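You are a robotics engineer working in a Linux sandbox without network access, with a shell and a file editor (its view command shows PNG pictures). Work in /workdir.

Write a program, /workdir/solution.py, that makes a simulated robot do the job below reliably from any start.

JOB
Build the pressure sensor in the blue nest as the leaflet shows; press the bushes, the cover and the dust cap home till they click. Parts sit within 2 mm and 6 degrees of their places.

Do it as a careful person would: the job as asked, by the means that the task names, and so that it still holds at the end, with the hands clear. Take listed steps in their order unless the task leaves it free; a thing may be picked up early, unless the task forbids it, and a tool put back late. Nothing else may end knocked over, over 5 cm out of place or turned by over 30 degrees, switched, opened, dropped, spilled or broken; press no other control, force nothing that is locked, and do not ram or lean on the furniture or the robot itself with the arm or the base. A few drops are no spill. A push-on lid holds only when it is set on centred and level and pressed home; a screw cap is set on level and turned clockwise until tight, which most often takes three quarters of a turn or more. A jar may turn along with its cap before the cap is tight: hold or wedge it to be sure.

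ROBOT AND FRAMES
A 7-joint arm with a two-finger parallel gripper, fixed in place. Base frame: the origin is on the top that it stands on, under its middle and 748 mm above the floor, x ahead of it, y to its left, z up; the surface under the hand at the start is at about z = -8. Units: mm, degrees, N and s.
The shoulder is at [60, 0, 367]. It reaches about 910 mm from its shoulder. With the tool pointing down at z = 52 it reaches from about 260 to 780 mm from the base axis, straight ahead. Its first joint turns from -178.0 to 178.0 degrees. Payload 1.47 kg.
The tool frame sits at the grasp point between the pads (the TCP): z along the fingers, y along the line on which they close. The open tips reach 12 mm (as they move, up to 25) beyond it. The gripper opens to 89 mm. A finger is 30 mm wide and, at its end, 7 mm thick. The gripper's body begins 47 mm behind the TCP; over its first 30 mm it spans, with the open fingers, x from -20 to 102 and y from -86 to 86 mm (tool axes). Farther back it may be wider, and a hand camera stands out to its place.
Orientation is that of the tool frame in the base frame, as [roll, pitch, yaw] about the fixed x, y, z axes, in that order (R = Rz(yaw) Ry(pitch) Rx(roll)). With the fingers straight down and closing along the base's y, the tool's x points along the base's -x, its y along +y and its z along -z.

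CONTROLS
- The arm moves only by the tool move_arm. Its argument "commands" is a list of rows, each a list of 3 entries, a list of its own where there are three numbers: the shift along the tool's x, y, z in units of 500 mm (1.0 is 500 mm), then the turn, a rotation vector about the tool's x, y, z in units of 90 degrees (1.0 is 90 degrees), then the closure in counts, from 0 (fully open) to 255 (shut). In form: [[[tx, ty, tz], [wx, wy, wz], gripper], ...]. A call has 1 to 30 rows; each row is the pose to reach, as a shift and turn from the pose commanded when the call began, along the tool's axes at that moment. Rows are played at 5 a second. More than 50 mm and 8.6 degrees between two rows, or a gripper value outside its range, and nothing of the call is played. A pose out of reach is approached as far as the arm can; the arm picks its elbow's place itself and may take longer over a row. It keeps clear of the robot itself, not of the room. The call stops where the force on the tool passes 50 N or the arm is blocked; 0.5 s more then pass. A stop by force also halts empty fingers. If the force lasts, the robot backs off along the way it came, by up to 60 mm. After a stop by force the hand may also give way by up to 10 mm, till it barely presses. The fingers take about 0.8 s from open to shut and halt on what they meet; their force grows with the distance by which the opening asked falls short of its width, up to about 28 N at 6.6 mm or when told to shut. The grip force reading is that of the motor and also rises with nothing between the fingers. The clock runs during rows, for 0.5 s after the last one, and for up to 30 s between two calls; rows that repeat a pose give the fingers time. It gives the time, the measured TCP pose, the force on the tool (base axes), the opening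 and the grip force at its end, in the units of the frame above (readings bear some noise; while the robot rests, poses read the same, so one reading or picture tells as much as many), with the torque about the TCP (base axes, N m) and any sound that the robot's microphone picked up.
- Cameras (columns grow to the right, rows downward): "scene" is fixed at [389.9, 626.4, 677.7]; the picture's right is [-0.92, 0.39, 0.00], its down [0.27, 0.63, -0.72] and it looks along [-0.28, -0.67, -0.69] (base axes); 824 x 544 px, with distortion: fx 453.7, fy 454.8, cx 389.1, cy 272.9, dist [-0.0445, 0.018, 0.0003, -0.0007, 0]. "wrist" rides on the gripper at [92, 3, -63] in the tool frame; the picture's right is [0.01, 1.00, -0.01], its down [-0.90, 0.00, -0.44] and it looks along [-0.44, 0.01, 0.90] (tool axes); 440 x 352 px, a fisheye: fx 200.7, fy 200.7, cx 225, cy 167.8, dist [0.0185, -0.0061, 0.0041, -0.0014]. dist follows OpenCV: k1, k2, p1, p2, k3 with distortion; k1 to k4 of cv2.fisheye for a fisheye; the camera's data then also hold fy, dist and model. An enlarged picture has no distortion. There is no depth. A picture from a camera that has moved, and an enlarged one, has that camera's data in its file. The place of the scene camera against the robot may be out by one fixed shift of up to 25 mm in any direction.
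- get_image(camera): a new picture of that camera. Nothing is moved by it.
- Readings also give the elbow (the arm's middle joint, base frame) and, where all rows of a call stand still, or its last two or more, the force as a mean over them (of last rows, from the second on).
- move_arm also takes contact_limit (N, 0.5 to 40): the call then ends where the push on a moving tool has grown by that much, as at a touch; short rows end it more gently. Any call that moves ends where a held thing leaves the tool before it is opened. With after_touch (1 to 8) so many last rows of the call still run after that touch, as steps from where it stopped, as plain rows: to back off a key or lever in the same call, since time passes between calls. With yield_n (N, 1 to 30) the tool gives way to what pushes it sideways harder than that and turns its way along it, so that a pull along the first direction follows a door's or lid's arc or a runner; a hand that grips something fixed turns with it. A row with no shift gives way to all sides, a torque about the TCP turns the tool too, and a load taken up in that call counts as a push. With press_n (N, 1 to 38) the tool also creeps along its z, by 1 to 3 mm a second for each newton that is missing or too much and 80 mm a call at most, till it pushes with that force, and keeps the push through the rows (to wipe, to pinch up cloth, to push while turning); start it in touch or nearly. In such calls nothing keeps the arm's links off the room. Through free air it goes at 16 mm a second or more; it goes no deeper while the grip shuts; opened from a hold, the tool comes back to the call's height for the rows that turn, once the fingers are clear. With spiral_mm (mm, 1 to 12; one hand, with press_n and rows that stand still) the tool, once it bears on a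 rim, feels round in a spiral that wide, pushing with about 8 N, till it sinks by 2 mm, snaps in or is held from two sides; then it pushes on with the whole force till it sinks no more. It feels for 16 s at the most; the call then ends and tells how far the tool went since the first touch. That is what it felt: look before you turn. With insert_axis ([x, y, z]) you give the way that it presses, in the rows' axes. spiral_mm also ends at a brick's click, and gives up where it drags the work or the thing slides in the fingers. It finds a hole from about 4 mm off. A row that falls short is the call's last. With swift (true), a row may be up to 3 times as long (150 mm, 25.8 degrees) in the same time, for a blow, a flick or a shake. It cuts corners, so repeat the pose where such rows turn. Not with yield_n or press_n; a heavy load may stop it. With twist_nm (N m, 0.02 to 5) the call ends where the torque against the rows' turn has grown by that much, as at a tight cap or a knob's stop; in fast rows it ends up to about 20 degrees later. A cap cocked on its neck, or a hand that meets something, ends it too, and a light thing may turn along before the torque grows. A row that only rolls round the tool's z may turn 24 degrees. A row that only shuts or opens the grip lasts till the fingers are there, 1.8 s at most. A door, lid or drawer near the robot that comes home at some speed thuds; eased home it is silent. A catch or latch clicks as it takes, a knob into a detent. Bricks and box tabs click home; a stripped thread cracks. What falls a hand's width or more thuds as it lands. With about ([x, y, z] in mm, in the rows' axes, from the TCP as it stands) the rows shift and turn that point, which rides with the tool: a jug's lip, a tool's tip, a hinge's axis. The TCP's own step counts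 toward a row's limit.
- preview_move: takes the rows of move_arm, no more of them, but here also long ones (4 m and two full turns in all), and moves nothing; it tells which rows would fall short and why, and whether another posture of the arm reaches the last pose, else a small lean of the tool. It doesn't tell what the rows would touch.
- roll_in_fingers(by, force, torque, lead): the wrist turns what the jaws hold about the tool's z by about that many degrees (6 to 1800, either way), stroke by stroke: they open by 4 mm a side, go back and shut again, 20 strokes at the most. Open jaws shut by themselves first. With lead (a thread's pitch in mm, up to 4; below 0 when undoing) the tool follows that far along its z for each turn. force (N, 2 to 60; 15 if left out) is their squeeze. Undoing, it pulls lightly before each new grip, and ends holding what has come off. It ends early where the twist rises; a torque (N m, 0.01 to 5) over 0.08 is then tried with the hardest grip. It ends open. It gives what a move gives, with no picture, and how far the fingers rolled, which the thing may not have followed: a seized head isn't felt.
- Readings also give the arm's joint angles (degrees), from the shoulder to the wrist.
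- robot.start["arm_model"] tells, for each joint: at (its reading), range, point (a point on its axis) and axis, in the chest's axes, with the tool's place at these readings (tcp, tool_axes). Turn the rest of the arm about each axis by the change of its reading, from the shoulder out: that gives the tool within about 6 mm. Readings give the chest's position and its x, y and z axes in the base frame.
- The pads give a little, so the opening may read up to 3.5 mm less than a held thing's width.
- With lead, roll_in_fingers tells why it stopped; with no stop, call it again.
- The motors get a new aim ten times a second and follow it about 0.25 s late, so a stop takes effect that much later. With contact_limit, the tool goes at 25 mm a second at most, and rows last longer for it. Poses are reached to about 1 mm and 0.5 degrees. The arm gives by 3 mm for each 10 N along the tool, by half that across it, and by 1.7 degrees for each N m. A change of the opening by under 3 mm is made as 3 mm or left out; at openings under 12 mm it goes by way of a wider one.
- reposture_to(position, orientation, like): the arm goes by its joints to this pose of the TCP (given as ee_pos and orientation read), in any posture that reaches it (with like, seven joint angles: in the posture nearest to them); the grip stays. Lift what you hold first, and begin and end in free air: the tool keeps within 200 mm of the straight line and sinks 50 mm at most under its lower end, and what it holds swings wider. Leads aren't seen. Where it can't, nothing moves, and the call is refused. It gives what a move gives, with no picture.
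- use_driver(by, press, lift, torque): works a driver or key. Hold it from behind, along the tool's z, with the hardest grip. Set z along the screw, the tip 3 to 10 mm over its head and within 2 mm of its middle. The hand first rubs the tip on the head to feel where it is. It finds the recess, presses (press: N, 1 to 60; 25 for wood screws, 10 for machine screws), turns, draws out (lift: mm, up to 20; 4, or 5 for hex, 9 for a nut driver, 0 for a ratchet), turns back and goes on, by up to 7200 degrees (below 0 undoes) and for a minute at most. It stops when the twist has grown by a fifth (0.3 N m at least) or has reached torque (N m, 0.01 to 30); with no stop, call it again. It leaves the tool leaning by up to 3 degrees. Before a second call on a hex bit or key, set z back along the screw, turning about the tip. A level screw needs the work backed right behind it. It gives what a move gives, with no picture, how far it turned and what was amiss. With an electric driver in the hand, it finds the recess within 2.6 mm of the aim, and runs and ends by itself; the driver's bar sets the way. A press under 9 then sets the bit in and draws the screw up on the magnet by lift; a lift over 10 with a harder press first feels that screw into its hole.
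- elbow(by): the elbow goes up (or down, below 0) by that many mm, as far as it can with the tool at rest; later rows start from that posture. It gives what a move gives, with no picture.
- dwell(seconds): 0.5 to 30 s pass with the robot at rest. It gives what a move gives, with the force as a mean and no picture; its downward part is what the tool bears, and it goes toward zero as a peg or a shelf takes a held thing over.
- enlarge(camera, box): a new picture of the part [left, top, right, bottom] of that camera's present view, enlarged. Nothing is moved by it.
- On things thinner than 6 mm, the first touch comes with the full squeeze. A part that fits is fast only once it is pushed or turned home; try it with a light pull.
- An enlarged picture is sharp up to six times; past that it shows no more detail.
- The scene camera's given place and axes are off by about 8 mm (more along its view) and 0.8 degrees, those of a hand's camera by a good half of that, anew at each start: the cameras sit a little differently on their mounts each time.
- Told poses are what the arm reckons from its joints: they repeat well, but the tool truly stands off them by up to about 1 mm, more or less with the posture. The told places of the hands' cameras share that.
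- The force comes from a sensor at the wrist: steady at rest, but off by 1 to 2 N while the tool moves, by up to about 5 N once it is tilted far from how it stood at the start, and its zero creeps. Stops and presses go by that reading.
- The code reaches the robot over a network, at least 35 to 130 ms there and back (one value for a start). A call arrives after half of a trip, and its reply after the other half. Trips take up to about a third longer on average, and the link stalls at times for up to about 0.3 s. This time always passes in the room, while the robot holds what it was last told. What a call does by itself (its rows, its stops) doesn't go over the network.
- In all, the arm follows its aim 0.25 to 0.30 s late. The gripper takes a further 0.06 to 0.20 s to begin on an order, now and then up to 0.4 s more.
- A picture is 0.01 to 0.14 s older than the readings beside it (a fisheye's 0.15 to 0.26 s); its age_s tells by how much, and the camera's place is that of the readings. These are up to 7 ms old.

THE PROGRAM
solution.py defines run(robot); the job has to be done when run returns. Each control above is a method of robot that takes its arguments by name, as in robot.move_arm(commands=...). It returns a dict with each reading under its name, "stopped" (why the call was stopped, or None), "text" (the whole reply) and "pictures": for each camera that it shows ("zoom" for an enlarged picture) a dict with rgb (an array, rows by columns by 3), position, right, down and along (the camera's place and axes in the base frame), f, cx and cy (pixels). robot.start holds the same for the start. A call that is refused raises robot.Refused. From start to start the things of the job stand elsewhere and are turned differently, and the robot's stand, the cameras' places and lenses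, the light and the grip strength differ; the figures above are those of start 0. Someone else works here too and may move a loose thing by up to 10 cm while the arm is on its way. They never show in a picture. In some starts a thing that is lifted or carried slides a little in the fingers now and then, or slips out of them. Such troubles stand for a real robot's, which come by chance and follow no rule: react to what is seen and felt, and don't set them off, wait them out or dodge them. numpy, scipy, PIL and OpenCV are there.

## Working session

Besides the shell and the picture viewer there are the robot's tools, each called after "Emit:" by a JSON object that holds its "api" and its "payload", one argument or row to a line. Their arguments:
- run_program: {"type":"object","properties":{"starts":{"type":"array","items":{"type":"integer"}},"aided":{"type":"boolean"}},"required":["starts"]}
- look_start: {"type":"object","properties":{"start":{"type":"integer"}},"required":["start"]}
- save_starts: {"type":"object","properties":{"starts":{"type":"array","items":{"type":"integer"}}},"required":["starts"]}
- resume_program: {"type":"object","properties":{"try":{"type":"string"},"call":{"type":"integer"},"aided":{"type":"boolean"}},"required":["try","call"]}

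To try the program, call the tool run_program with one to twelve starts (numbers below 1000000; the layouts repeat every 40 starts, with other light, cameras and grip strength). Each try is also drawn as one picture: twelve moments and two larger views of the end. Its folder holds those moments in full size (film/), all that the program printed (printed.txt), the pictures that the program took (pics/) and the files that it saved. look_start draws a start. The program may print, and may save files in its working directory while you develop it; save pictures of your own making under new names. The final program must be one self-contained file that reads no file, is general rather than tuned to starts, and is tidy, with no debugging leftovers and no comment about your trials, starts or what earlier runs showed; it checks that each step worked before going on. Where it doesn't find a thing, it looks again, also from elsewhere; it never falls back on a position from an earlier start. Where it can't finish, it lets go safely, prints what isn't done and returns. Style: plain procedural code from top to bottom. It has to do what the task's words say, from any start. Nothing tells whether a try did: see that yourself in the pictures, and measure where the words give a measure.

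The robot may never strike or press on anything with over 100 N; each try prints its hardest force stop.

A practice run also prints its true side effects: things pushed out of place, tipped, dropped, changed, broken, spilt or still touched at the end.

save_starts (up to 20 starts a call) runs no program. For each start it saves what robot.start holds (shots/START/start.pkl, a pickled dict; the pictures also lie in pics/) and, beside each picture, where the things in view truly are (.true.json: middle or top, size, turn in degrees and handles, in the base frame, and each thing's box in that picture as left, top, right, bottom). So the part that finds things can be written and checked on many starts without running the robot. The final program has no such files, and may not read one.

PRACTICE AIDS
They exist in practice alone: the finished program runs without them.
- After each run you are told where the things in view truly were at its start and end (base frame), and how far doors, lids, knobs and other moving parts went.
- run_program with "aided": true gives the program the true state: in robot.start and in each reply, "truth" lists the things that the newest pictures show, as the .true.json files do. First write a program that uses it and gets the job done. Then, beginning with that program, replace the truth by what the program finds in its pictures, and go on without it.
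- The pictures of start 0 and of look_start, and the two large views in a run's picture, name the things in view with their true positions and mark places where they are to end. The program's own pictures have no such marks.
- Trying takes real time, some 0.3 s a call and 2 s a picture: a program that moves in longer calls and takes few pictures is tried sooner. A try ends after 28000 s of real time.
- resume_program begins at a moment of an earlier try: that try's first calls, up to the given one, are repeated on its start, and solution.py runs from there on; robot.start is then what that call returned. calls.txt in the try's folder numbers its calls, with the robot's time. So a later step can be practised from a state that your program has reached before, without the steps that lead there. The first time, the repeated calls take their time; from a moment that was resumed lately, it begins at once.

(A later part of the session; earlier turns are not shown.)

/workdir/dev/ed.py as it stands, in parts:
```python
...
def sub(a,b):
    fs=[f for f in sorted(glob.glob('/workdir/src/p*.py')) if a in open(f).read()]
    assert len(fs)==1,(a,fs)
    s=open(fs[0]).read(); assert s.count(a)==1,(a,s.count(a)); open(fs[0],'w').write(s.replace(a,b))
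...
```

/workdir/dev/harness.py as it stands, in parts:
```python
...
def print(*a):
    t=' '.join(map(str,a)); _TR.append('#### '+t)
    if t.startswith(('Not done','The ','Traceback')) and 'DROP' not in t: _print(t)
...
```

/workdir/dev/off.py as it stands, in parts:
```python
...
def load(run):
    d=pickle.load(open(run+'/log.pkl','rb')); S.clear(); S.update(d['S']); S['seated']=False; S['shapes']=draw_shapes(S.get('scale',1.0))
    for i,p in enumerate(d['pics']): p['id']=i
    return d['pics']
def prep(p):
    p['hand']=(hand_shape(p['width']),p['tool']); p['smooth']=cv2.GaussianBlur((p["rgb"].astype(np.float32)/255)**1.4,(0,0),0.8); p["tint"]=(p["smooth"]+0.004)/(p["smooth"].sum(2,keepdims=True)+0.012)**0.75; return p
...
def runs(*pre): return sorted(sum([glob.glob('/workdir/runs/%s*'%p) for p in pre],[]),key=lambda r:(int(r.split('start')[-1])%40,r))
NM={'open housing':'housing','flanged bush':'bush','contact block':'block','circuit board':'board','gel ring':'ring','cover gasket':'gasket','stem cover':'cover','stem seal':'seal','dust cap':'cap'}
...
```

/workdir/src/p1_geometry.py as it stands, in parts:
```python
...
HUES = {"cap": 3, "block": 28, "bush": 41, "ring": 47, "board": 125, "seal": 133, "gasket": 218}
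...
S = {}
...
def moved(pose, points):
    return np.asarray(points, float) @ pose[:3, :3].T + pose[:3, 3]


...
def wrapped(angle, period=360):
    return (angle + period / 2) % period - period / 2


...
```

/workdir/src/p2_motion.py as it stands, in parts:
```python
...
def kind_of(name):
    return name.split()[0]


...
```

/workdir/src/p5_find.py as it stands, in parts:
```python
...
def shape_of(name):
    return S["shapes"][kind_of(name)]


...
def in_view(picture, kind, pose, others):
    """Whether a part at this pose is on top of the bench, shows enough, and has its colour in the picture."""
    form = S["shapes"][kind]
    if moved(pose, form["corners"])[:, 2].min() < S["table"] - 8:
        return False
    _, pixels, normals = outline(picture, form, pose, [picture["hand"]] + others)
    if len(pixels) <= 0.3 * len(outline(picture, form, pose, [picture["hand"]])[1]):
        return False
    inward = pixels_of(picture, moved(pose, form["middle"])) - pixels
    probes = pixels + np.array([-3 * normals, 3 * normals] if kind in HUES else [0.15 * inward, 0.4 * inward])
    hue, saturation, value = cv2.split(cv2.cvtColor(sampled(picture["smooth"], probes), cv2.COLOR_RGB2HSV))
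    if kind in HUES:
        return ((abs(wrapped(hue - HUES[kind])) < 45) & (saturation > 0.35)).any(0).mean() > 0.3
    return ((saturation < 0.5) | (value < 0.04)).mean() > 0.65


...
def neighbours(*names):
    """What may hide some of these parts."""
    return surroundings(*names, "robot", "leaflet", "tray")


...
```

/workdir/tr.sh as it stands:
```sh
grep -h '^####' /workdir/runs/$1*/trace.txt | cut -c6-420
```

```bash
cd /workdir && sed -n 421,900p src/p6*.py; cat mk.sh; cat dev/harness.py; cat dev/ed.py
```

```text
                tool = see_seat(name, seat) @ inv(seat) @ tool
                glide(raised(tool, clear - 1))
            glide(raised(tool, -3), 1.2, contact_limit=3)
        push(tool[2, 3], most, clicking)
        open_to(opening and opening + 5)
        glide(raised(S["aim"], 12), 4)
        glide(raised(tool, clear + 20))
    S["at"][name] = seat


# ---------------------------------------------------------------- the job

def assemble(name):
    """Does one step of the leaflet, looking after each move at what came of it.  True once the part is home."""
    kind, pressed, squared = kind_of(name), 0, False
    S.update(seated=False, tried=[])
    for _ in range(30):
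        if S["held"] or not locate(name):
            return False
        seat, off = misfit(name)
        aside, above, askew = norm(off[:2, 3]), off[2, 3], norm(turn_of(off))
        print(name, "misfit", np.round((aside, above, askew), 1), "t", S["reply"]["t"])  # DEV
        home = aside < 1.6 and abs(above) < 1.4 and askew < 4
        sure = S["seated"] or pressed > 1 or not pressed and kind not in CLICKING
        if home and sure or S["seated"] and kind in CLICKING and max(aside, above) < 3:
            if kind in CLICKING and not S["seated"]:
                print("The " + name + " looks home and bore the full push, but no click was heard.")
            S["at"][name] = seat @ raised(levelled(off), -above)
            return True
        squared = kind == "gasket" and not squared and aside < 9 and askew < 25 and (aside > 1 or askew > 7)
        if squared:
            square_up(name)
            continue
        if aside < 3 and above < STEPS[name][2] + 2 and askew < 25 and pressed < 2:
            press(name)
            pressed += 1
            continue
        hold, place = plan_for(name) or (None, None)
        point, pressed = middle_of(name), 0
        if hold is None or not pick(name, hold):
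            search_anew(point)
            continue
        S["seated"] = False
        if holding() and (place is not None or not insert(name)):
            set_down(place)
    return False


def build():
    """Does the job.  Gives what kept it from being finished, or None."""
    if not find_nest():
        return "the nest was not found"
    if not find_leaflet():
        return "the leaflet was not found"
    if not calibrate() and not calibrate():
        return "the nest could not be measured"
    search_bench(STEPS)
    find_tray()
    print("FOUND", [name for name in STEPS if name not in S["at"]], S["reply"]["t"])  # DEV
    for name in STEPS:
        if not assemble(name):
            return "the " + name + " could not be fitted"
        S["done"].append(name)
    return None


def withdraw():
    """Lowers whatever is still held onto what is under it, lets go, and takes the hand up and clear."""
    if S["held"]:
        glide(raised(S["aim"], S["table"] - S["aim"][2, 3]), 4, contact_limit=4)
        let_go()
    travel(aloft(S["aim"], 260)[0])
    open_to(WIDE)


def run(robot):
    begin(robot)
    try:
        trouble = build()
    except Exception as error:
        print(_tb.format_exc())  # DEV
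        trouble = "the work was broken off by " + repr(error)
    withdraw()
    if trouble:
        print("Not done: %s. Still to be fitted: %s." % (trouble, ", ".join(list(STEPS)[len(S["done"]):])))
    else:
        print("The sensor is built.")
cd /workdir; cat src/p*.py $1 dev/harness.py > solution.py; python3 -m py_compile solution.py


# ======== development harness
import pickle as _pk, time as _tm, traceback as _tb
_LOG=[]; np.set_printoptions(suppress=True,linewidth=220)
_snap=snap
def snap(point=None,radius=0.0):
    import sys
    p=_snap(point,radius)
    q={k:v for k,v in p.items() if k not in('smooth','hand','tint')}
    q.update(tag=sys._getframe(1).f_code.co_name,point=point,radius=radius,tool=S['tool'],width=S['width'],truth=_W.truth,mount=S['mount'],at=dict(S['at']),table=S['table'],scale=S.get('scale'),held=S['held'],grasp=S.get('grasp'),call=_W.n)
    p['id']=len(_LOG); _LOG.append(q); return p
class _W:
    truth=None; n=0
    def __init__(s,r): s.r=r; s.start=r.start; s.Refused=r.Refused
    def __getattr__(s,k):
        def f(**kw):
            try: o=getattr(s.r,k)(**kw)
            except s.r.Refused as e: print('   REFUSED',k,str(e)[:200],np.round(kw.get('position',0)),np.round(kw.get('like',0))); raise
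            _W.n+=1
            if 'truth' in o: _W.truth=o['truth']
            if k in('move_arm','reposture_to'):
                _TR.append('%d %s %s %s %s F%s w%s g%s j%s %s %s %s'%(_W.n,o['t'],k[:3],o['ee_pos'],o['orientation'],o['ft_force'],o['gripper_width'],o['gripper_force'],[round(j) for j in o['joint angles']],{a:b for a,b in kw.items() if a not in('commands','position','like','orientation')} or '',(o['stopped'] or '')[:110],o.get('heard') or ''))
                if o.get('heard') or (o['stopped'] and 'as much as was asked' not in o['stopped']): print('   !',_W.n,o['ee_pos'],o['stopped'],o.get('heard'))
            return o
        return f
_TR=[]
_print=print
def print(*a):
    t=' '.join(map(str,a)); _TR.append('#### '+t)
    if t.startswith(('Not done','The ','Traceback')) and 'DROP' not in t: _print(t)
_run=run
def run(robot):
    t=_tm.time(); c=_tm.process_time()
    try: _run(_W(robot))
    except Exception: print(_tb.format_exc())
    finally:
        _pk.dump(dict(pics=_LOG,S={k:v for k,v in S.items() if k not in('robot','shapes')}),open('log.pkl','wb'))
        open('trace.txt','w').write('\n'.join(_TR))
        _print('real %.0f cpu %.0f'%(_tm.time()-t,_tm.process_time()-c))
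_NM={'open housing':'housing','flanged bush':'bush','contact block':'block','circuit board':'board','gel ring':'ring','cover gasket':'gasket','stem cover':'cover','stem seal':'seal','dust cap':'cap'}
def mark(p,name,pose): _LOG[p['id']]['fit']=(name,pose)
def report(name,pictures,shares):
    M=S['at'][name]; s=''
    for p in pictures: mark(p,name,M)
    ts=[t for t in _W.truth or [] if _NM.get(t['name'])==kind_of(name)]
    if ts:
        t=min(ts,key=lambda t:norm(t['centre']-M[:3,3])); s='err %s tilt %s'%((middle_of(name)-t['centre']).round(1),t.get('tilt'))
    print('  see',[p['id'] for p in pictures],np.round(shares,2),'lean %.1f'%lean(M),s)
_assemble=assemble
def assemble(name):
    _pk.dump({k:v for k,v in S.items() if k not in('robot','shapes')},open('ck_%s.pkl'%name.replace(' ',''),'wb')); print('== STEP',name,'call',_W.n)
    return _assemble(name)
def restore(robot,run,name):
    S.update(_pk.load(open('/workdir/runs/%s/ck_%s.pkl'%(run,name.replace(' ','')),'rb'))); S.update(robot=robot,shapes=draw_shapes(S['scale']))
import glob
def sub(a,b):
    fs=[f for f in sorted(glob.glob('/workdir/src/p*.py')) if a in open(f).read()]
    assert len(fs)==1,(a,fs)
    s=open(fs[0]).read(); assert s.count(a)==1,(a,s.count(a)); open(fs[0],'w').write(s.replace(a,b))
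def redef(name,text):
    import re
    for f in sorted(glob.glob('/workdir/src/p*.py')):
        s=open(f).read(); m=re.search(r'^def %s\(.*?(?=\n\n\n)'%name,s,re.S|re.M)
        if m:
            t=text.strip('\n')
            open(f,'w').write(s[:m.start()]+t+s[m.end()+(0 if t else 3):]); return
    raise KeyError(name)
```

```bash
cd /workdir && cat dev/drop.py; cat rs.sh; cat dev/d5.py; cat dev/g9.py; cat dev/g6.py; cat dev/g8.py; cat dev/sum.py; ls dev; ls runs | tail -30
```

```text
_ins=insert; _asm=assemble; _loc=locate; _D={}
class _GiveUp(Exception): pass
def locate(name):
    _D['n']+=1
    if _D['n']>11: raise _GiveUp()
    return _loc(name)
def insert(name):
    rng=np.random.default_rng(int(S['scale']*1e7)+len(S['done']))
    if name not in _D and rng.random()<0.6:
        _D[name]=1
        _,seat=best_seat(name,S['grasp'],S['grip width'])
        goal=raised(seat@inv(S['grasp']),STEPS[name][2]*S['scale']+28)
        u=moved(spin(bearing((S['aim']-goal)[:3,3])+rng.uniform(-25,25)),(1,0,0)); d=rng.uniform(0,90)
        if travel(frame(u*(d+40))@goal) and holding():
            c=S['closure']; S['closure']=int((WIDE-max(S['grip width']+4,12.5))/0.3485)
            play([frame(u*max(d+40-14*i,0))@goal for i in range(1,7)])
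            S['closure']=255; play([S['aim']]*4); print('The DROP',name,round(d),'call',_W.n)
        if not holding(): return False
    _D[name]=1
    return _ins(name)
def assemble(name):
    _D['n']=0
    try: ok=_asm(name)
    except _GiveUp: ok=False
    if not ok:
        print('Not done STEP',name,'call',_W.n)
        return name in S['at'] and kind_of(name) in ('bush','ring','seal') and not S['held']
    return True
# rs.sh RUN from to [extra]
cd /workdir; (echo "RES=('$1','$2','$3')"; cat dev/res.py $4) > /tmp/res.py; sh mk.sh /tmp/res.py; grep "== STEP $2" runs/$1/trace.txt
# planner on parts dropped at the nest: d5.py N kinds...
import sys; A=sys.argv[1:]; __name__='x'
exec(open('/workdir/dev/d4.py').read())
rng=np.random.default_rng(1)
for name in A[1:]:
    name=name.replace('_',' '); k=kind_of(name); bad=[]; t0=time.time()
    for n in range(int(A[0])):
        layout(int(rng.integers(40)))
        for o in STEPS:
            if o==name: break
            S['at'][o]=seats_of(o)[0]; S['done'].append(o)
        form=shape_of(name); C=form['corners']; pts=np.vstack([C]+[(C+C[rng.permutation(len(C))])/2 for _ in range(8)])
        while True:
            p=moved(S['at']['nest'],np.r_[rng.uniform(-1,1,2)*(105,90),0]); a=rng.choice({'bush':(81,81,180),'block':(90,),'cap':(0,90,180),'ring':(0,0,90)}.get(k,leans_of(name)))
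            lv=level_at(p); loc=moved(inv(S['at']['housing']),p)
            if abs(loc[0])<18 and abs(loc[1])<25: lv=S['at']['housing'][2,3]+S['scale']*(38.6 if 'cover' in S['done'] else 21.6 if 'board' in S['done'] else 20)
            M=resting(k,spin(rng.uniform(0,360))@frame(turn=(a,0,0)),p,lv)
            if clearance(moved(raised(M,.3),pts),surroundings(name),1)>0 and clearance(np.vstack([moved(q,f['corners']) for f,q in surroundings(name)]),[(form,raised(M,.3))],1)>0: break
        S['at'][name]=M; S['tried']=[]
        if plan_for(name) is None: bad.append((int(a),*moved(inv(S['at']['nest']),p)[:2].round().astype(int).tolist()))
    print(name,len(bad),bad,round(time.time()-t0),flush=True)
# replay sight on single pictures
exec(open('/workdir/dev/off.py').read())
def report(name,ps,sh): ps[0]['share']=sh
ims=[]
for a in sys.argv[1:]:
    r,i=a.split(':'); P=load(runs(r)[0]); p=P[int(i)]
    name,old=p['fit']; k=kind_of(name); prep(p); names=list(STEPS)
    S.update(mount=p['mount'],at=dict(p['at']),done=names[:names.index(name)],tried=[],seated=False,tool=p['tool'])
    snap=lambda *a:p
    ok=sight(name); M=S['at'][name]
    ts=[t for t in p['truth'] or [] if NM.get(t['name'])==k]
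    ims.append(over(p,[(shape_of(k),M)],1,'%s %s %.2f %s'%(a,ok,p['share'],[(moved(M,shape_of(k)['middle'])-t['centre']).round(1).tolist() for t in ts]),others=[p['hand']]+neighbours(name)))
save(ims,min(4,len(ims)))
__name__='x'
exec(open('/workdir/dev/g2.py').read())
ims=[]
for a in sys.argv[1:]:
    r,i=a.split(':'); P=load(runs(r)[0]); p=P[int(i)]; replay(p); f=held_shape()
    for M,v in p['both']: ims.append(over(p,[(f,M)],1,'%s %d %s'%(a,v,((inv(p['tool'])@M)[:3,3]-p['grasp'][:3,3]).round(1)),others=[p['hand']]))
save(ims,4)
# replay sight offline: g8.py kinds runs...
exec(open('/workdir/dev/off.py').read())
import re
_p=print; print=lambda *a:0
def report(name,ps,sh): ps[0]['share']=sh
n=0
for r in runs(*sys.argv[2:]):
    P=load(r); T=open(r+'/trace.txt').read()
    for i,p in enumerate(P):
        if p['tag']!='close_up' or 'fit' not in p or kind_of(p['fit'][0]) not in sys.argv[1].split(','): continue
        name,old=p['fit']; k=kind_of(name); prep(p); names=list(STEPS)
        S.update(mount=p['mount'],at=dict(p['at']),done=names[:names.index(name)],tried=[],seated=False,tool=p['tool'])
        snap=lambda *a:p
        ok=sight(name); M=S['at'][name]; n+=1
        osh=float(re.search(r'see \[%d\] (\S+)'%i,T).group(1))
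        ts=[t for t in p['truth'] or [] if NM.get(t['name'])==k]; mid=shape_of(k)['middle']
        e=lambda M: min([norm(t['centre']-moved(M,mid)) for t in ts]+[99])
        tl=ts[0]['tilt'] if ts else -1
        if ok and (e(M)>2.8 or abs(lean(M)-tl)>6) or (not ok and osh>.5) or ok and e(old)>2.8: _p(r[14:],i,k,'ok' if ok else 'no','%.2f/%.2f'%(p['share'],osh),'err %.1f/%.1f'%(e(M),e(old)),'lean %d/%d T%d'%(lean(M),lean(old),tl),flush=True)
        for q in('smooth','tint','smooth field','tint field'): p.pop(q,None)
_p(n)
# per-run anomalies
exec(open('/workdir/dev/off.py').read())
import re
for r in runs(*sys.argv[1:]):
    T=open(r+'/trace.txt').read(); out=[]
    parts=re.split(r'#### == STEP ',T)
    if 'REFUSED' in parts[0]: out.append('survey refused%d'%parts[0].count('REFUSED'))
    m=re.search(r'FOUND (\[.*\])',parts[0])
    if not m or m.group(1)!='[]': out.append('unfound '+(m.group(1) if m else '?'))
    m=re.findall(r'TRAY (\S+)',parts[0])
    if not m or float(m[-1])<.55: out.append('tray %s'%m)
    m=re.findall(r'TOUCH (\S+)',parts[0])
    if len(m)!=1 or abs(float(m[0]))>1.2: out.append('touch %s'%m)
    for s in parts[1:]:
        name=s.split(' call')[0]; o=[]
        mis=[np.array(x.split(),float) for x in re.findall(r'misfit \[(.*?)\]',s)]
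        for key,lim in (('at grip',1),('  down',1),('spiral \\[',0),('LOST',0),('REFUSED',0),('passed its limit',0),('  ease',2 if name=='seal' else 1),('blocked',0),('short',0),('thud',0)):
            n=len(re.findall(r'^#### .*'+key,s,re.M))
            if n>lim: o.append(key.strip(' \\[')+str(n))
        if kind_of(name) in CLICKING and 'snap' not in s: o.append('NOCLICK')
        if mis and (mis[-1][0]>1.0 or abs(mis[-1][1])>1.0 or mis[-1][2]>2.5): o.append('end%s'%mis[-1])
        F=[float(x) for x in re.findall(r'####   press .*, (\S+)\] ',s)]
        if F and max(F)>36: o.append('F%.0f'%max(F))
        lo=[float(x) for x in re.findall(r'####   (?:held|seat) .* (\S+)$',s,re.M)]
        if lo and min(lo)<.5: o.append('like%.2f'%min(lo))
        if o: out.append(name+':'+','.join(o))
    P=load(r); last={}
    for p in P:
        for t in p['truth'] or []:
            if t['name'] in NM: last[NM[t['name']]]=(t,[h for h in p['truth'] if h['name']=='open housing'])
    tr=''
    for n,(t,h) in last.items():
        if n in('block','board','ring','gasket','seal') and h:
            H=frame(h[0]['centre'],(0,0,h[0]['yaw']))@frame(-shape_of('housing')['middle'])
            seat={'ring':(0,6,21.6),'seal':(0,0,42.6)}.get(n,STEPS[n][1])
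            e=moved(inv(H),t['centre'])-np.multiply(seat,S['scale'])-shape_of(n)['middle']
            if norm(e)>1.1 or t['tilt']%180>2 and t['tilt']<178: tr+=' %s%s/%s'%(n,e.round(1),t['tilt'])
    print(r[14:],'L%d'%(int(r.split('start')[1])%40),'OK' if 'is built' in T else 'FAIL',' | '.join(out),'TRUE'+tr if tr else '')
a1.py
a2.py
a3.py
a4.py
a5.py
a6.py
a7.py
b1.py
b2.py
base.py
c1.py
collect.py
collect2.py
d1.py
d2.py
d3.py
d4.py
d5.py
d6.py
d7.py
d8.py
d9.py
dims.py
drop.py
ds.py
e1.py
ed.py
f1.py
fin.py
g1.py
g2.py
g3.py
g4.py
g5.py
g6.py
g7.py
g8.py
g9.py
harness.py
last.py
mont.py
mt.py
nest40.pkl
nestfit.pkl
nestfit2.pkl
nestfit3.pkl
off.py
res.py
sh.py
show.py
sum.py
t1.py
truth40.pkl
tumble.py
045_start145
045_start146
046_start117
047_start117
048_start114
049_start117
050_start117
051_start158
051_start159
051_start160
051_start161
051_start162
051_start163
051_start164
051_start166
051_start167
051_start169
051_start191
051_start197
052_start164
053_start205
053_start208
053_start210
053_start211
053_start212
053_start213
053_start214
053_start215
053_start216
053_start217
```

```bash
cd /workdir && cat st.sh sk.sh; sh st.sh 053_start213 block | grep -n -B12 -A14 "spiral \[" | cut -c1-210 | head -80
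```

```text
# st.sh RUN step
sh /workdir/tr.sh $1 | awk -v s="== STEP $2 " 'index($0,"== STEP")==1{p=index($0,s)==1} p' | grep -v "^   rec" | awk '/^  press/{n++; if(n>1&&n%4)next} !/^  press/{n=0} {print}' | cut -c1-130
# sk.sh RUN step: short form
sh /workdir/st.sh $1 "$2" | grep -v "REFUSED\|^  seat\|^  press\|^  ease" | sed 's/  at grip \[.*\] /  at /; s/; the commanded.*//; s/^  see \[\([0-9]*\)\]/ s\1/; s/ err \[.*\] tilt/ T/; s/^  held \([0-9]*\) \[\(.*\)\]/ h\1 [\2]/; s/  */ /g; s/\(grip [0-9.]* [0-9.]*\) .*/\1/' | tr '\n' ';' | sed 's/;[a-z]* *[12]* misfit/\nM/g'; echo
1-== STEP block call 255
2-  see [63] 0.95 lean 0.0 err [-0.5  1.2  0.5] tilt 0
3-block misfit [398.4 -23.3  69.1] t 424.6
4-  see [64] 0.98 lean 0.0 err [-0.5  1.7  0.4] tilt 0
5-  at grip [0.4, 1.4, -0.7] 0.08 slant 20
6-  grip 22.7 22.8 [ 0.2 -0.2 -0.1]
7-  held 65 [ 0.24 -0.99 -0.05  0.    0.28  0.25] 0.85
8-  held 66 [-0.16 -0.08  0.17  0.06  0.    0.02] 0.87
9-  seat 67 [-0.68 -1.32 -0.  ] -0.12 0.78
10-  down (0, 0) [ 2.23  0.25 -6.31] [0.1 0.2 0.2] [0.1, 1.1, -0.6]
11-   ! 278 [353.7, 233.4, 55.8] stopped in row 3: it sank and bears again, or is held from two sides; the commanded pose is now the 
12:  spiral [-1.13 -0.24 -0.93] [-0.3  1.3 -0.2] [1.5, 0.5, 0.3]
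13-  see [68] 0.2 lean 0.0 err [  57.3 -130.    27.9] tilt 90
14-  see [69] 0.51 lean 0.0 err [  57.3 -130.    27.9] tilt 90
15-  see [73] 0.89 lean 89.6 err [1.1 1.2 0.2] tilt 90
16-  see [74] 0.92 lean 90.1 err [-0.2  0.6  0.5] tilt 90
17-block misfit [134.  -18.7  95.5] t 544.9
18-  see [75] 0.94 lean 89.9 err [-0.7  0.2  0.3] tilt 90
19-  at grip [0.4, 1.4, -1.2] 1.96 slant 10
20-  grip 22.7 22.8 [-0.3  0.  -1.9]
21-   REFUSED reposture_to it found no way there; nothing moved [288. 373. 100.] [ 90.  43.  -4. 119. -66.  75. 161.]
22-   REFUSED reposture_to it found no way there; nothing moved [288. 373. 150.] [ 90.  34.  -3. 122. -66.  78. 157.]
23-   REFUSED reposture_to it found no way there; nothing moved [288. 373. 230.] [ 90.  22.  -3. 126. -65.  82. 149.]
24-  held 76 [-0.5  -0.94 -0.18  0.26 -0.32  0.74] 0.79
25-  see [80] 0.94 lean 0.1 err [-1.   1.1  0.2] tilt 0
26-  see [81] 0.95 lean 0.0 err [-0.8  0.7  0.4] tilt 0
```

```bash
cd /workdir && cp -r src /tmp/src_053 && cat > /tmp/e1.py <<'E'
exec(open('/workdir/dev/ed.py').read())
sub('''        return ((abs(wrapped(hue - HUES[kind])) < 45) & (saturation > 0.35)).any(0).mean() > 0.3
''','''        vivid = saturation > (0.52 if HUES[kind] < 90 else 0.35)
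        return (vivid & (abs(wrapped(hue - HUES[kind])) < 45)).any(0).mean() > 0.3
''')
E
python3 /tmp/e1.py; cat dev/off.py; cat dev/g2.py | head -30; python3 dev/g9.py 053_start215:71 053_start215:72 053_start215:75
```

```text
import glob,pickle,sys,time
exec(''.join(open(f).read() for f in sorted(glob.glob('/workdir/src/p*.py'))))
np.set_printoptions(suppress=True,precision=2,linewidth=200)
def load(run):
    d=pickle.load(open(run+'/log.pkl','rb')); S.clear(); S.update(d['S']); S['seated']=False; S['shapes']=draw_shapes(S.get('scale',1.0))
    for i,p in enumerate(d['pics']): p['id']=i
    return d['pics']
def prep(p):
    p['hand']=(hand_shape(p['width']),p['tool']); p['smooth']=cv2.GaussianBlur((p["rgb"].astype(np.float32)/255)**1.4,(0,0),0.8); p["tint"]=(p["smooth"]+0.004)/(p["smooth"].sum(2,keepdims=True)+0.012)**0.75; return p
def over(p,things,k=1,text='',gam=.8,others=None):
    im=cv2.resize((255*(p['rgb']/255)**gam).astype(np.uint8),None,fx=k,fy=k,interpolation=cv2.INTER_CUBIC if k>=1 else cv2.INTER_AREA)
    for n,(f,M) in enumerate(things):
        _,u,_=outline(p,f,M,[t for j,t in enumerate(things) if j!=n] if others is None else others,3/k)
        u=((u+.5)*k-.5).round().astype(int); im[u[:,1],u[:,0]]=(255,0,255)
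    cv2.putText(im,text,(3,13),0,.42,(255,0,0),1); return im
def save(ims,n,name='s'):
    h=max(i.shape[0] for i in ims); w=max(i.shape[1] for i in ims)
    ims=[np.pad(i,((0,h-i.shape[0]),(0,w-i.shape[1]),(0,0))) for i in ims]
    while len(ims)%n: ims.append(ims[0]*0)
    cv2.imwrite(f'/workdir/view/{name}.png',np.vstack([np.hstack(ims[i:i+n]) for i in range(0,len(ims),n)])[...,::-1])
def runs(*pre): return sorted(sum([glob.glob('/workdir/runs/%s*'%p) for p in pre],[]),key=lambda r:(int(r.split('start')[-1])%40,r))
NM={'open housing':'housing','flanged bush':'bush','contact block':'block','circuit board':'board','gel ring':'ring','cover gasket':'gasket','stem cover':'cover','stem seal':'seal','dust cap':'cap'}
def true_pose(t):
    M=frame(t['centre'][:2]+[t['foot_top_z'][0]],(0,0,t['yaw']))
    return M@frame((0,13*S['scale'],0)) if t['name']=='open housing' else M
# replay see_held offline
exec(open('/workdir/dev/off.py').read())
def mark(p,n,M): p['new']=(n,M)
def replay(p):
    global snap
    prep(p); S.update(mount=p['mount'],held=p['held'],grasp=p['grasp'].copy(),tool=p['tool'],width=p['width'],at=dict(p['at']))
    S['grip width']={'ring':19,'seal':24}.get(p['held'],0)*S['scale'] or p['width']
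    snap=lambda *a: p
    return see_held()
if __name__=='__main__':
    P=load(runs(sys.argv[1])[0]); ims=[]
    for i in sys.argv[2:]:
        p=P[int(i)]; replay(p); f=held_shape(); b=p['tool']@p['grasp']
        a=refine(p,f,b,(1,.5,.3,.5,1,1),reaches=(6,4,3,2))
        for M in (b,a,p['new'][1]):
            print(np.r_[(inv(p['tool'])@M)[:3,3]-p['grasp'][:3,3]].round(2),[ (round((borne_out(p,f,M,(),l)-.3).sum()),round(borne_out(p,f,M,(),l).mean(),2)) for l in('smooth','tint')])
            ims.append(over(p,[(f,M)],1.5,i,others=[p['hand']]))
    save(ims,3)Traceback (most recent call last):
  File "/workdir/dev/g9.py", line 10, in <module>
    ok=sight(name); M=S['at'][name]
  File "<string>", line 1056, in sight
KeyError: 'block'
```

View /workdir/view/s.png

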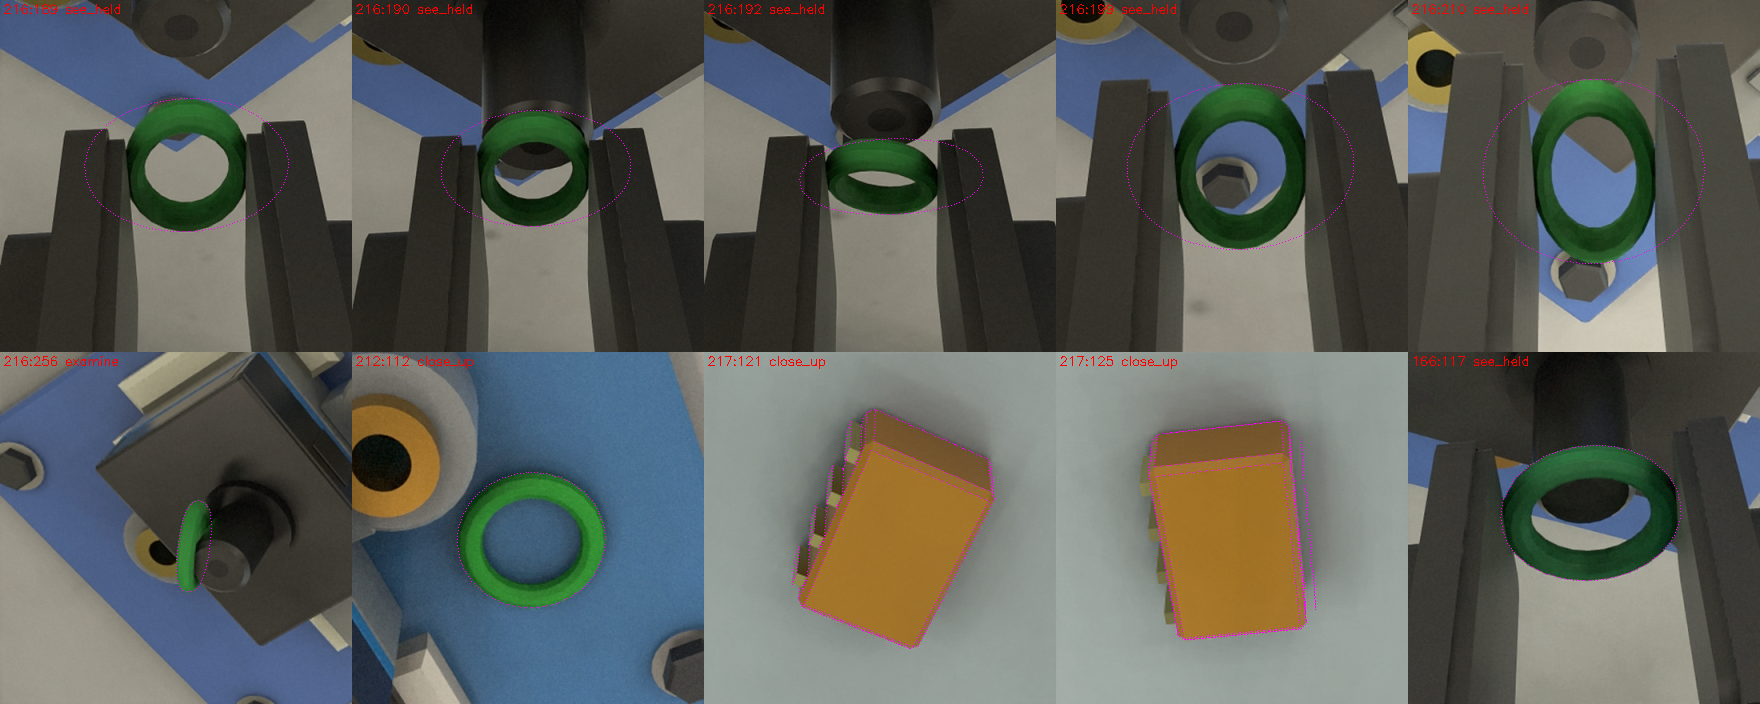

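```bash
cd /workdir && cat > dev/h1.py <<'E'
# in_view on all logged fits vs truth
exec(open('/workdir/dev/off.py').read())
n=0
for r in runs(*sys.argv[1:]):
    P=load(r)
    for i,p in enumerate(P):
        if p['tag'] not in('close_up','examine') or 'fit' not in p: continue
        name,M=p['fit']; k=kind_of(name)
        if k not in HUES or HUES[k]>90: continue
        prep(p); S.update(mount=p['mount'],at=dict(p['at']),table=p['table'])
        ok=in_view(p,k,M,neighbours(name)); n+=1
        ts=[t for t in p['truth'] or [] if NM.get(t['name'])==k]
        e=min([norm(t['centre']-moved(M,shape_of(k)['middle'])) for t in ts]+[99])
        if ok!=(e<8): print(r[14:],i,p['tag'],k,ok,round(e,1))
        for q in('smooth','tint'): p.pop(q,None)
print(n)
E
python3 dev/h1.py 053 051 045; grep -n "grip " runs/053_start216/trace.txt | tail -12; grep -h -A3 "STEP seal" runs/051*/trace.txt | head -3; for r in runs/051* runs/053*; do awk '/STEP (seal|ring)/{p=1} /STEP (cap|gasket)/{p=0} p&&/####   grip/{printf "%s/%s ",$3,$4}' $r/trace.txt; echo; done
```

```text
045_start127 120 close_up block True 17.6
045_start127 121 close_up block True 33.0
053_start210 164 examine ring True 99
053_start210 165 close_up ring True 99
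053_start210 166 close_up ring True 99
053_start213 133 examine block True 21.7
053_start213 134 close_up block True 13.4
053_start213 136 close_up block True 14.6
053_start213 138 close_up block True 14.6
053_start213 139 close_up block True 13.6
053_start213 142 close_up block True 14.6
053_start213 144 close_up block True 14.6
053_start213 145 close_up block True 12.8
053_start213 148 close_up block True 11.0
053_start213 150 close_up block True 15.8
053_start213 152 close_up block True 15.8
053_start213 153 close_up block True 14.1
053_start216 373 examine cap True 53.6
051_start159 35 close_up bush True 9.2
1147
1096:####   grip 24.7 15.2 [-0.  -0.4 -2.6]
1148:####   at grip [0.3, 1.1, -0.4] 1.88 slant 0
1151:####   grip 24.7 14.7 [ 0.4 -0.4 -2.9]
1205:####   at grip [0.6, 0.8, 0.0] 1.7 slant 10
1208:####   grip 24.7 14.1 [-0.  -0.5 -2.9]
1356:####   at grip [1.3, 1.1, -0.2] -0.09 slant 24
1359:####   grip 24.7 15.2 [ 0.2 -0.3 -0.4]
1516:####   at grip [1.6, 0.9, 0.3] 28.38 slant 0
1535:####   at grip [0.9, 1.0, -0.2] 0.1 slant 10
1538:####   grip 21.0 20.3 [-0.6  0.3 -0.3]
1575:####   at grip [0.6, 1.3, 0.4] 0.31 slant 0
1578:####   grip 21.0 20.3 [ 0.5 -0.  -0.3]
#### == STEP seal call 376
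377 626.4 rep [647.6, 209.9, 112.4] [-179.9, 15.3, 19.8] F[0.1, 0.1, 0.1] w0.0 g22.4 j[20, 60, -1, 60, 1, 76, 0]   
378 627.2 mov [647.6, 209.9, 112.4] [-179.9, 15.2, 19.8] F[0.0, 0.1, 0.1] w0.0 g21.9 j[20, 59, -1, 60, 0, 76, 0]   
18.5/18.4 23.4/23.2 
19.0/18.8 24.0/23.6 
20.5/20.1 25.8/24.8 
20.3/19.6 25.6/24.9 
19.6/18.8 24.8/24.4 
20.2/20.0 25.5/24.8 

20.0/19.6 25.3/24.8 
19.2/19.1 24.2/23.8 
17.5/17.6 22.1/21.2 
20.3/20.3 25.7/25.5 
18.3/17.9 23.1/22.7 
18.8/18.4 
20.3/19.9 20.3/20.4 20.3/19.6 25.7/25.2 25.7/16.1 
19.8/19.1 19.8/19.1 25.0/24.8 
19.9/19.6 25.1/24.8 
18.6/18.8 23.6/22.8 



19.5/18.9 19.5/19.2 24.7/23.7 24.7/15.2 24.7/14.7 24.7/14.1 24.7/15.2 
```

```bash
cd /workdir && for r in runs/0[345]*; do awk -v r=$r '/STEP (seal|ring)/{p=1;s=$4} /STEP (cap|gasket)/{p=0} /^[0-9]/{for(i=1;i<=NF;i++){if($i~/^w[0-9]/)w=$i; if($i~/^g[0-9]/)g=$i}; if(c>0){c--; if(c==0) o=o" -> "w" "g";"}} p&&/####   grip/{n++; o=o" "s" "$3"/"$4" "g; c=4; if($4<$3-2)q=1} END{if(q||n>2)print r,o}' $r/trace.txt 2>/dev/null; done | cut -c1-330
```

```text
runs/032_start100  ring 19.4/19.2 g28.0 -> w19.2 g27.7; seal 24.4/23.9 g28.1 -> w23.9 g28.3; seal 24.4/11.6 g27.8 -> w35.6 g0.0; seal 24.4/11.6 g27.8 -> w35.6 g0.1; seal 24.4/11.6 g27.8 -> w35.6 g0.1; seal 24.4/11.2 g27.5 -> w35.1 g0.1; seal 24.4/11.2 g27.6 -> w35.1 g0.0; seal 24.4/11.2 g28.0 -> w35.1 g0.2; seal 24.4/11.2 g28.4 
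runs/032_start106  ring 19.9/19.9 g28.3 -> w19.9 g28.1; seal 25.2/24.8 g27.9 -> w24.8 g28.2; seal 25.2/11.2 g28.0 -> w36.4 g0.1; seal 25.2/11.2 g27.2 -> w36.4 g0.1; seal 25.2/11.5 g28.0 -> w36.8 g0.2; seal 25.2/11.5 g27.6 -> w36.0 g0.0; seal 25.2/11.5 g28.1 -> w36.0 g0.0; seal 25.2/11.5 g27.7 -> w36.8 g0.0; seal 25.2/11.5 g27.7 
runs/032_start112  ring 19.0/18.5 g27.9 -> w18.5 g27.4; seal 24.0/23.3 g27.8 -> w23.3 g28.3; seal 24.0/0.0 g22.1 -> w34.8 g0.0; seal 24.0/10.8 g28.1 -> w34.8 g0.1; seal 24.0/10.8 g27.8 -> w34.8 g0.0; seal 24.0/10.8 g27.6 -> w34.8 g0.0; seal 24.0/10.8 g27.8 -> w34.8 g0.1; seal 24.0/10.8 g28.0 -> w34.8 g0.0; seal 24.0/11.3 g27.8 -
runs/032_start99  ring 19.2/19.2 g28.2 -> w19.2 g27.9; ring 19.2/19.2 g27.6 -> w18.8 g27.4; seal 24.3/23.6 g28.3 -> w23.6 g27.7;
runs/036_start100  seal 24.4/23.9 g27.8 -> w23.9 g27.7; seal 24.4/11.6 g27.6 -> w22.8 g0.0; seal 24.4/10.8 g27.3 -> w22.0 g0.0; seal 24.4/10.8 g27.7 -> w22.0 g0.0; seal 24.4/10.8 g28.4 -> w23.2 g0.0; seal 24.4/10.8 g27.6 -> w23.2 g0.1; seal 24.4/10.8 g27.9 -> w22.0 g0.0; seal 24.4/0.0 g21.6 -> w36.0 g0.1; seal 24.4/10.8 g27.9 ->
runs/038_start100  seal 24.4/11.6 g27.9 -> w0.0 g22.6; seal 24.4/11.2 g27.8 -> w0.0 g22.4; seal 24.4/11.6 g27.9 -> w11.6 g27.9;
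runs/042_start103  ring 18.1/18.0 g19.0 -> w10.8 g0.1; ring 18.1/18.0 g18.8 -> w18.0 g19.0; seal 22.9/22.3 g23.2 -> w22.3 g24.1;
runs/043_start102  ring 19.1/18.5 g18.9 -> w18.5 g19.5; ring 19.1/18.5 g19.8 -> w18.5 g19.2; ring 19.1/18.5 g20.0 -> w18.5 g19.9; ring 19.1/18.5 g19.4 -> w18.5 g19.8; ring 19.1/10.8 g0.0 -> w30.8 g0.1; ring 19.1/10.8 g0.0 -> w30.8 g0.0; ring 19.1/10.8 g0.0 -> w30.8 g0.0; ring 19.1/10.8 g0.1 -> w30.8 g0.1; ring 19.1/10.8 g0.1 -> 
runs/043_start111  ring 20.3/20.1 g21.5 -> w20.1 g21.4; ring 20.3/20.1 g22.1 -> w20.1 g22.1; ring 20.3/9.2 g5.0 -> w60.5 g0.1; ring 20.3/20.4 g21.8 -> w20.4 g21.4; ring 20.3/19.7 g20.4 -> w19.7 g21.2; ring 20.3/19.7 g22.3 -> w19.7 g22.0; ring 20.3/19.7 g21.7 -> w19.7 g22.0; ring 20.3/20.4 g22.2 -> w20.4 g21.9; ring 20.3/19.7 g21
runs/044_start142  ring 19.1/18.4 g19.7 -> w18.4 g19.6; ring 19.1/18.8 g20.7 -> w18.8 g20.6; ring 19.1/18.8 g27.2 -> w18.8 g28.1; ring 19.1/18.4 g20.2 -> w18.4 g19.9; seal 24.1/23.6 g23.8 -> w23.6 g23.5;
runs/044_start151  ring 20.3/19.9 g28.2 -> w19.9 g27.8; ring 20.3/19.9 g27.9 -> w19.9 g28.1; ring 20.3/20.3 g27.4 -> w20.3 g28.0;
runs/053_start208  ring 20.3/19.9 g21.1 -> w24.0 g0.0; ring 20.3/20.4 g27.9 -> w20.4 g28.2; ring 20.3/19.6 g27.5 -> w19.6 g27.7; seal 25.7/25.2 g24.7 -> w30.0 g0.0; seal 25.7/16.1 g2.3 -> w16.1 g2.7;
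runs/053_start210  ring 19.8/19.1 g20.4 -> w24.5 g0.1; ring 19.8/19.1 g19.9 -> w19.1 g19.8; seal 25.0/24.8 g23.9 -> w24.8 g23.6;
runs/053_start216  ring 19.5/18.9 g20.4 -> w23.2 g0.1; ring 19.5/19.2 g28.2 -> w19.2 g28.0; seal 24.7/23.7 g24.9 -> w28.8 g0.0; seal 24.7/15.2 g2.3 -> w15.2 g2.5; seal 24.7/14.7 g2.6 -> w14.7 g2.6; seal 24.7/14.1 g3.5 -> w14.1 g3.8; seal 24.7/15.2 g17.5 -> w15.2 g17.6;
```

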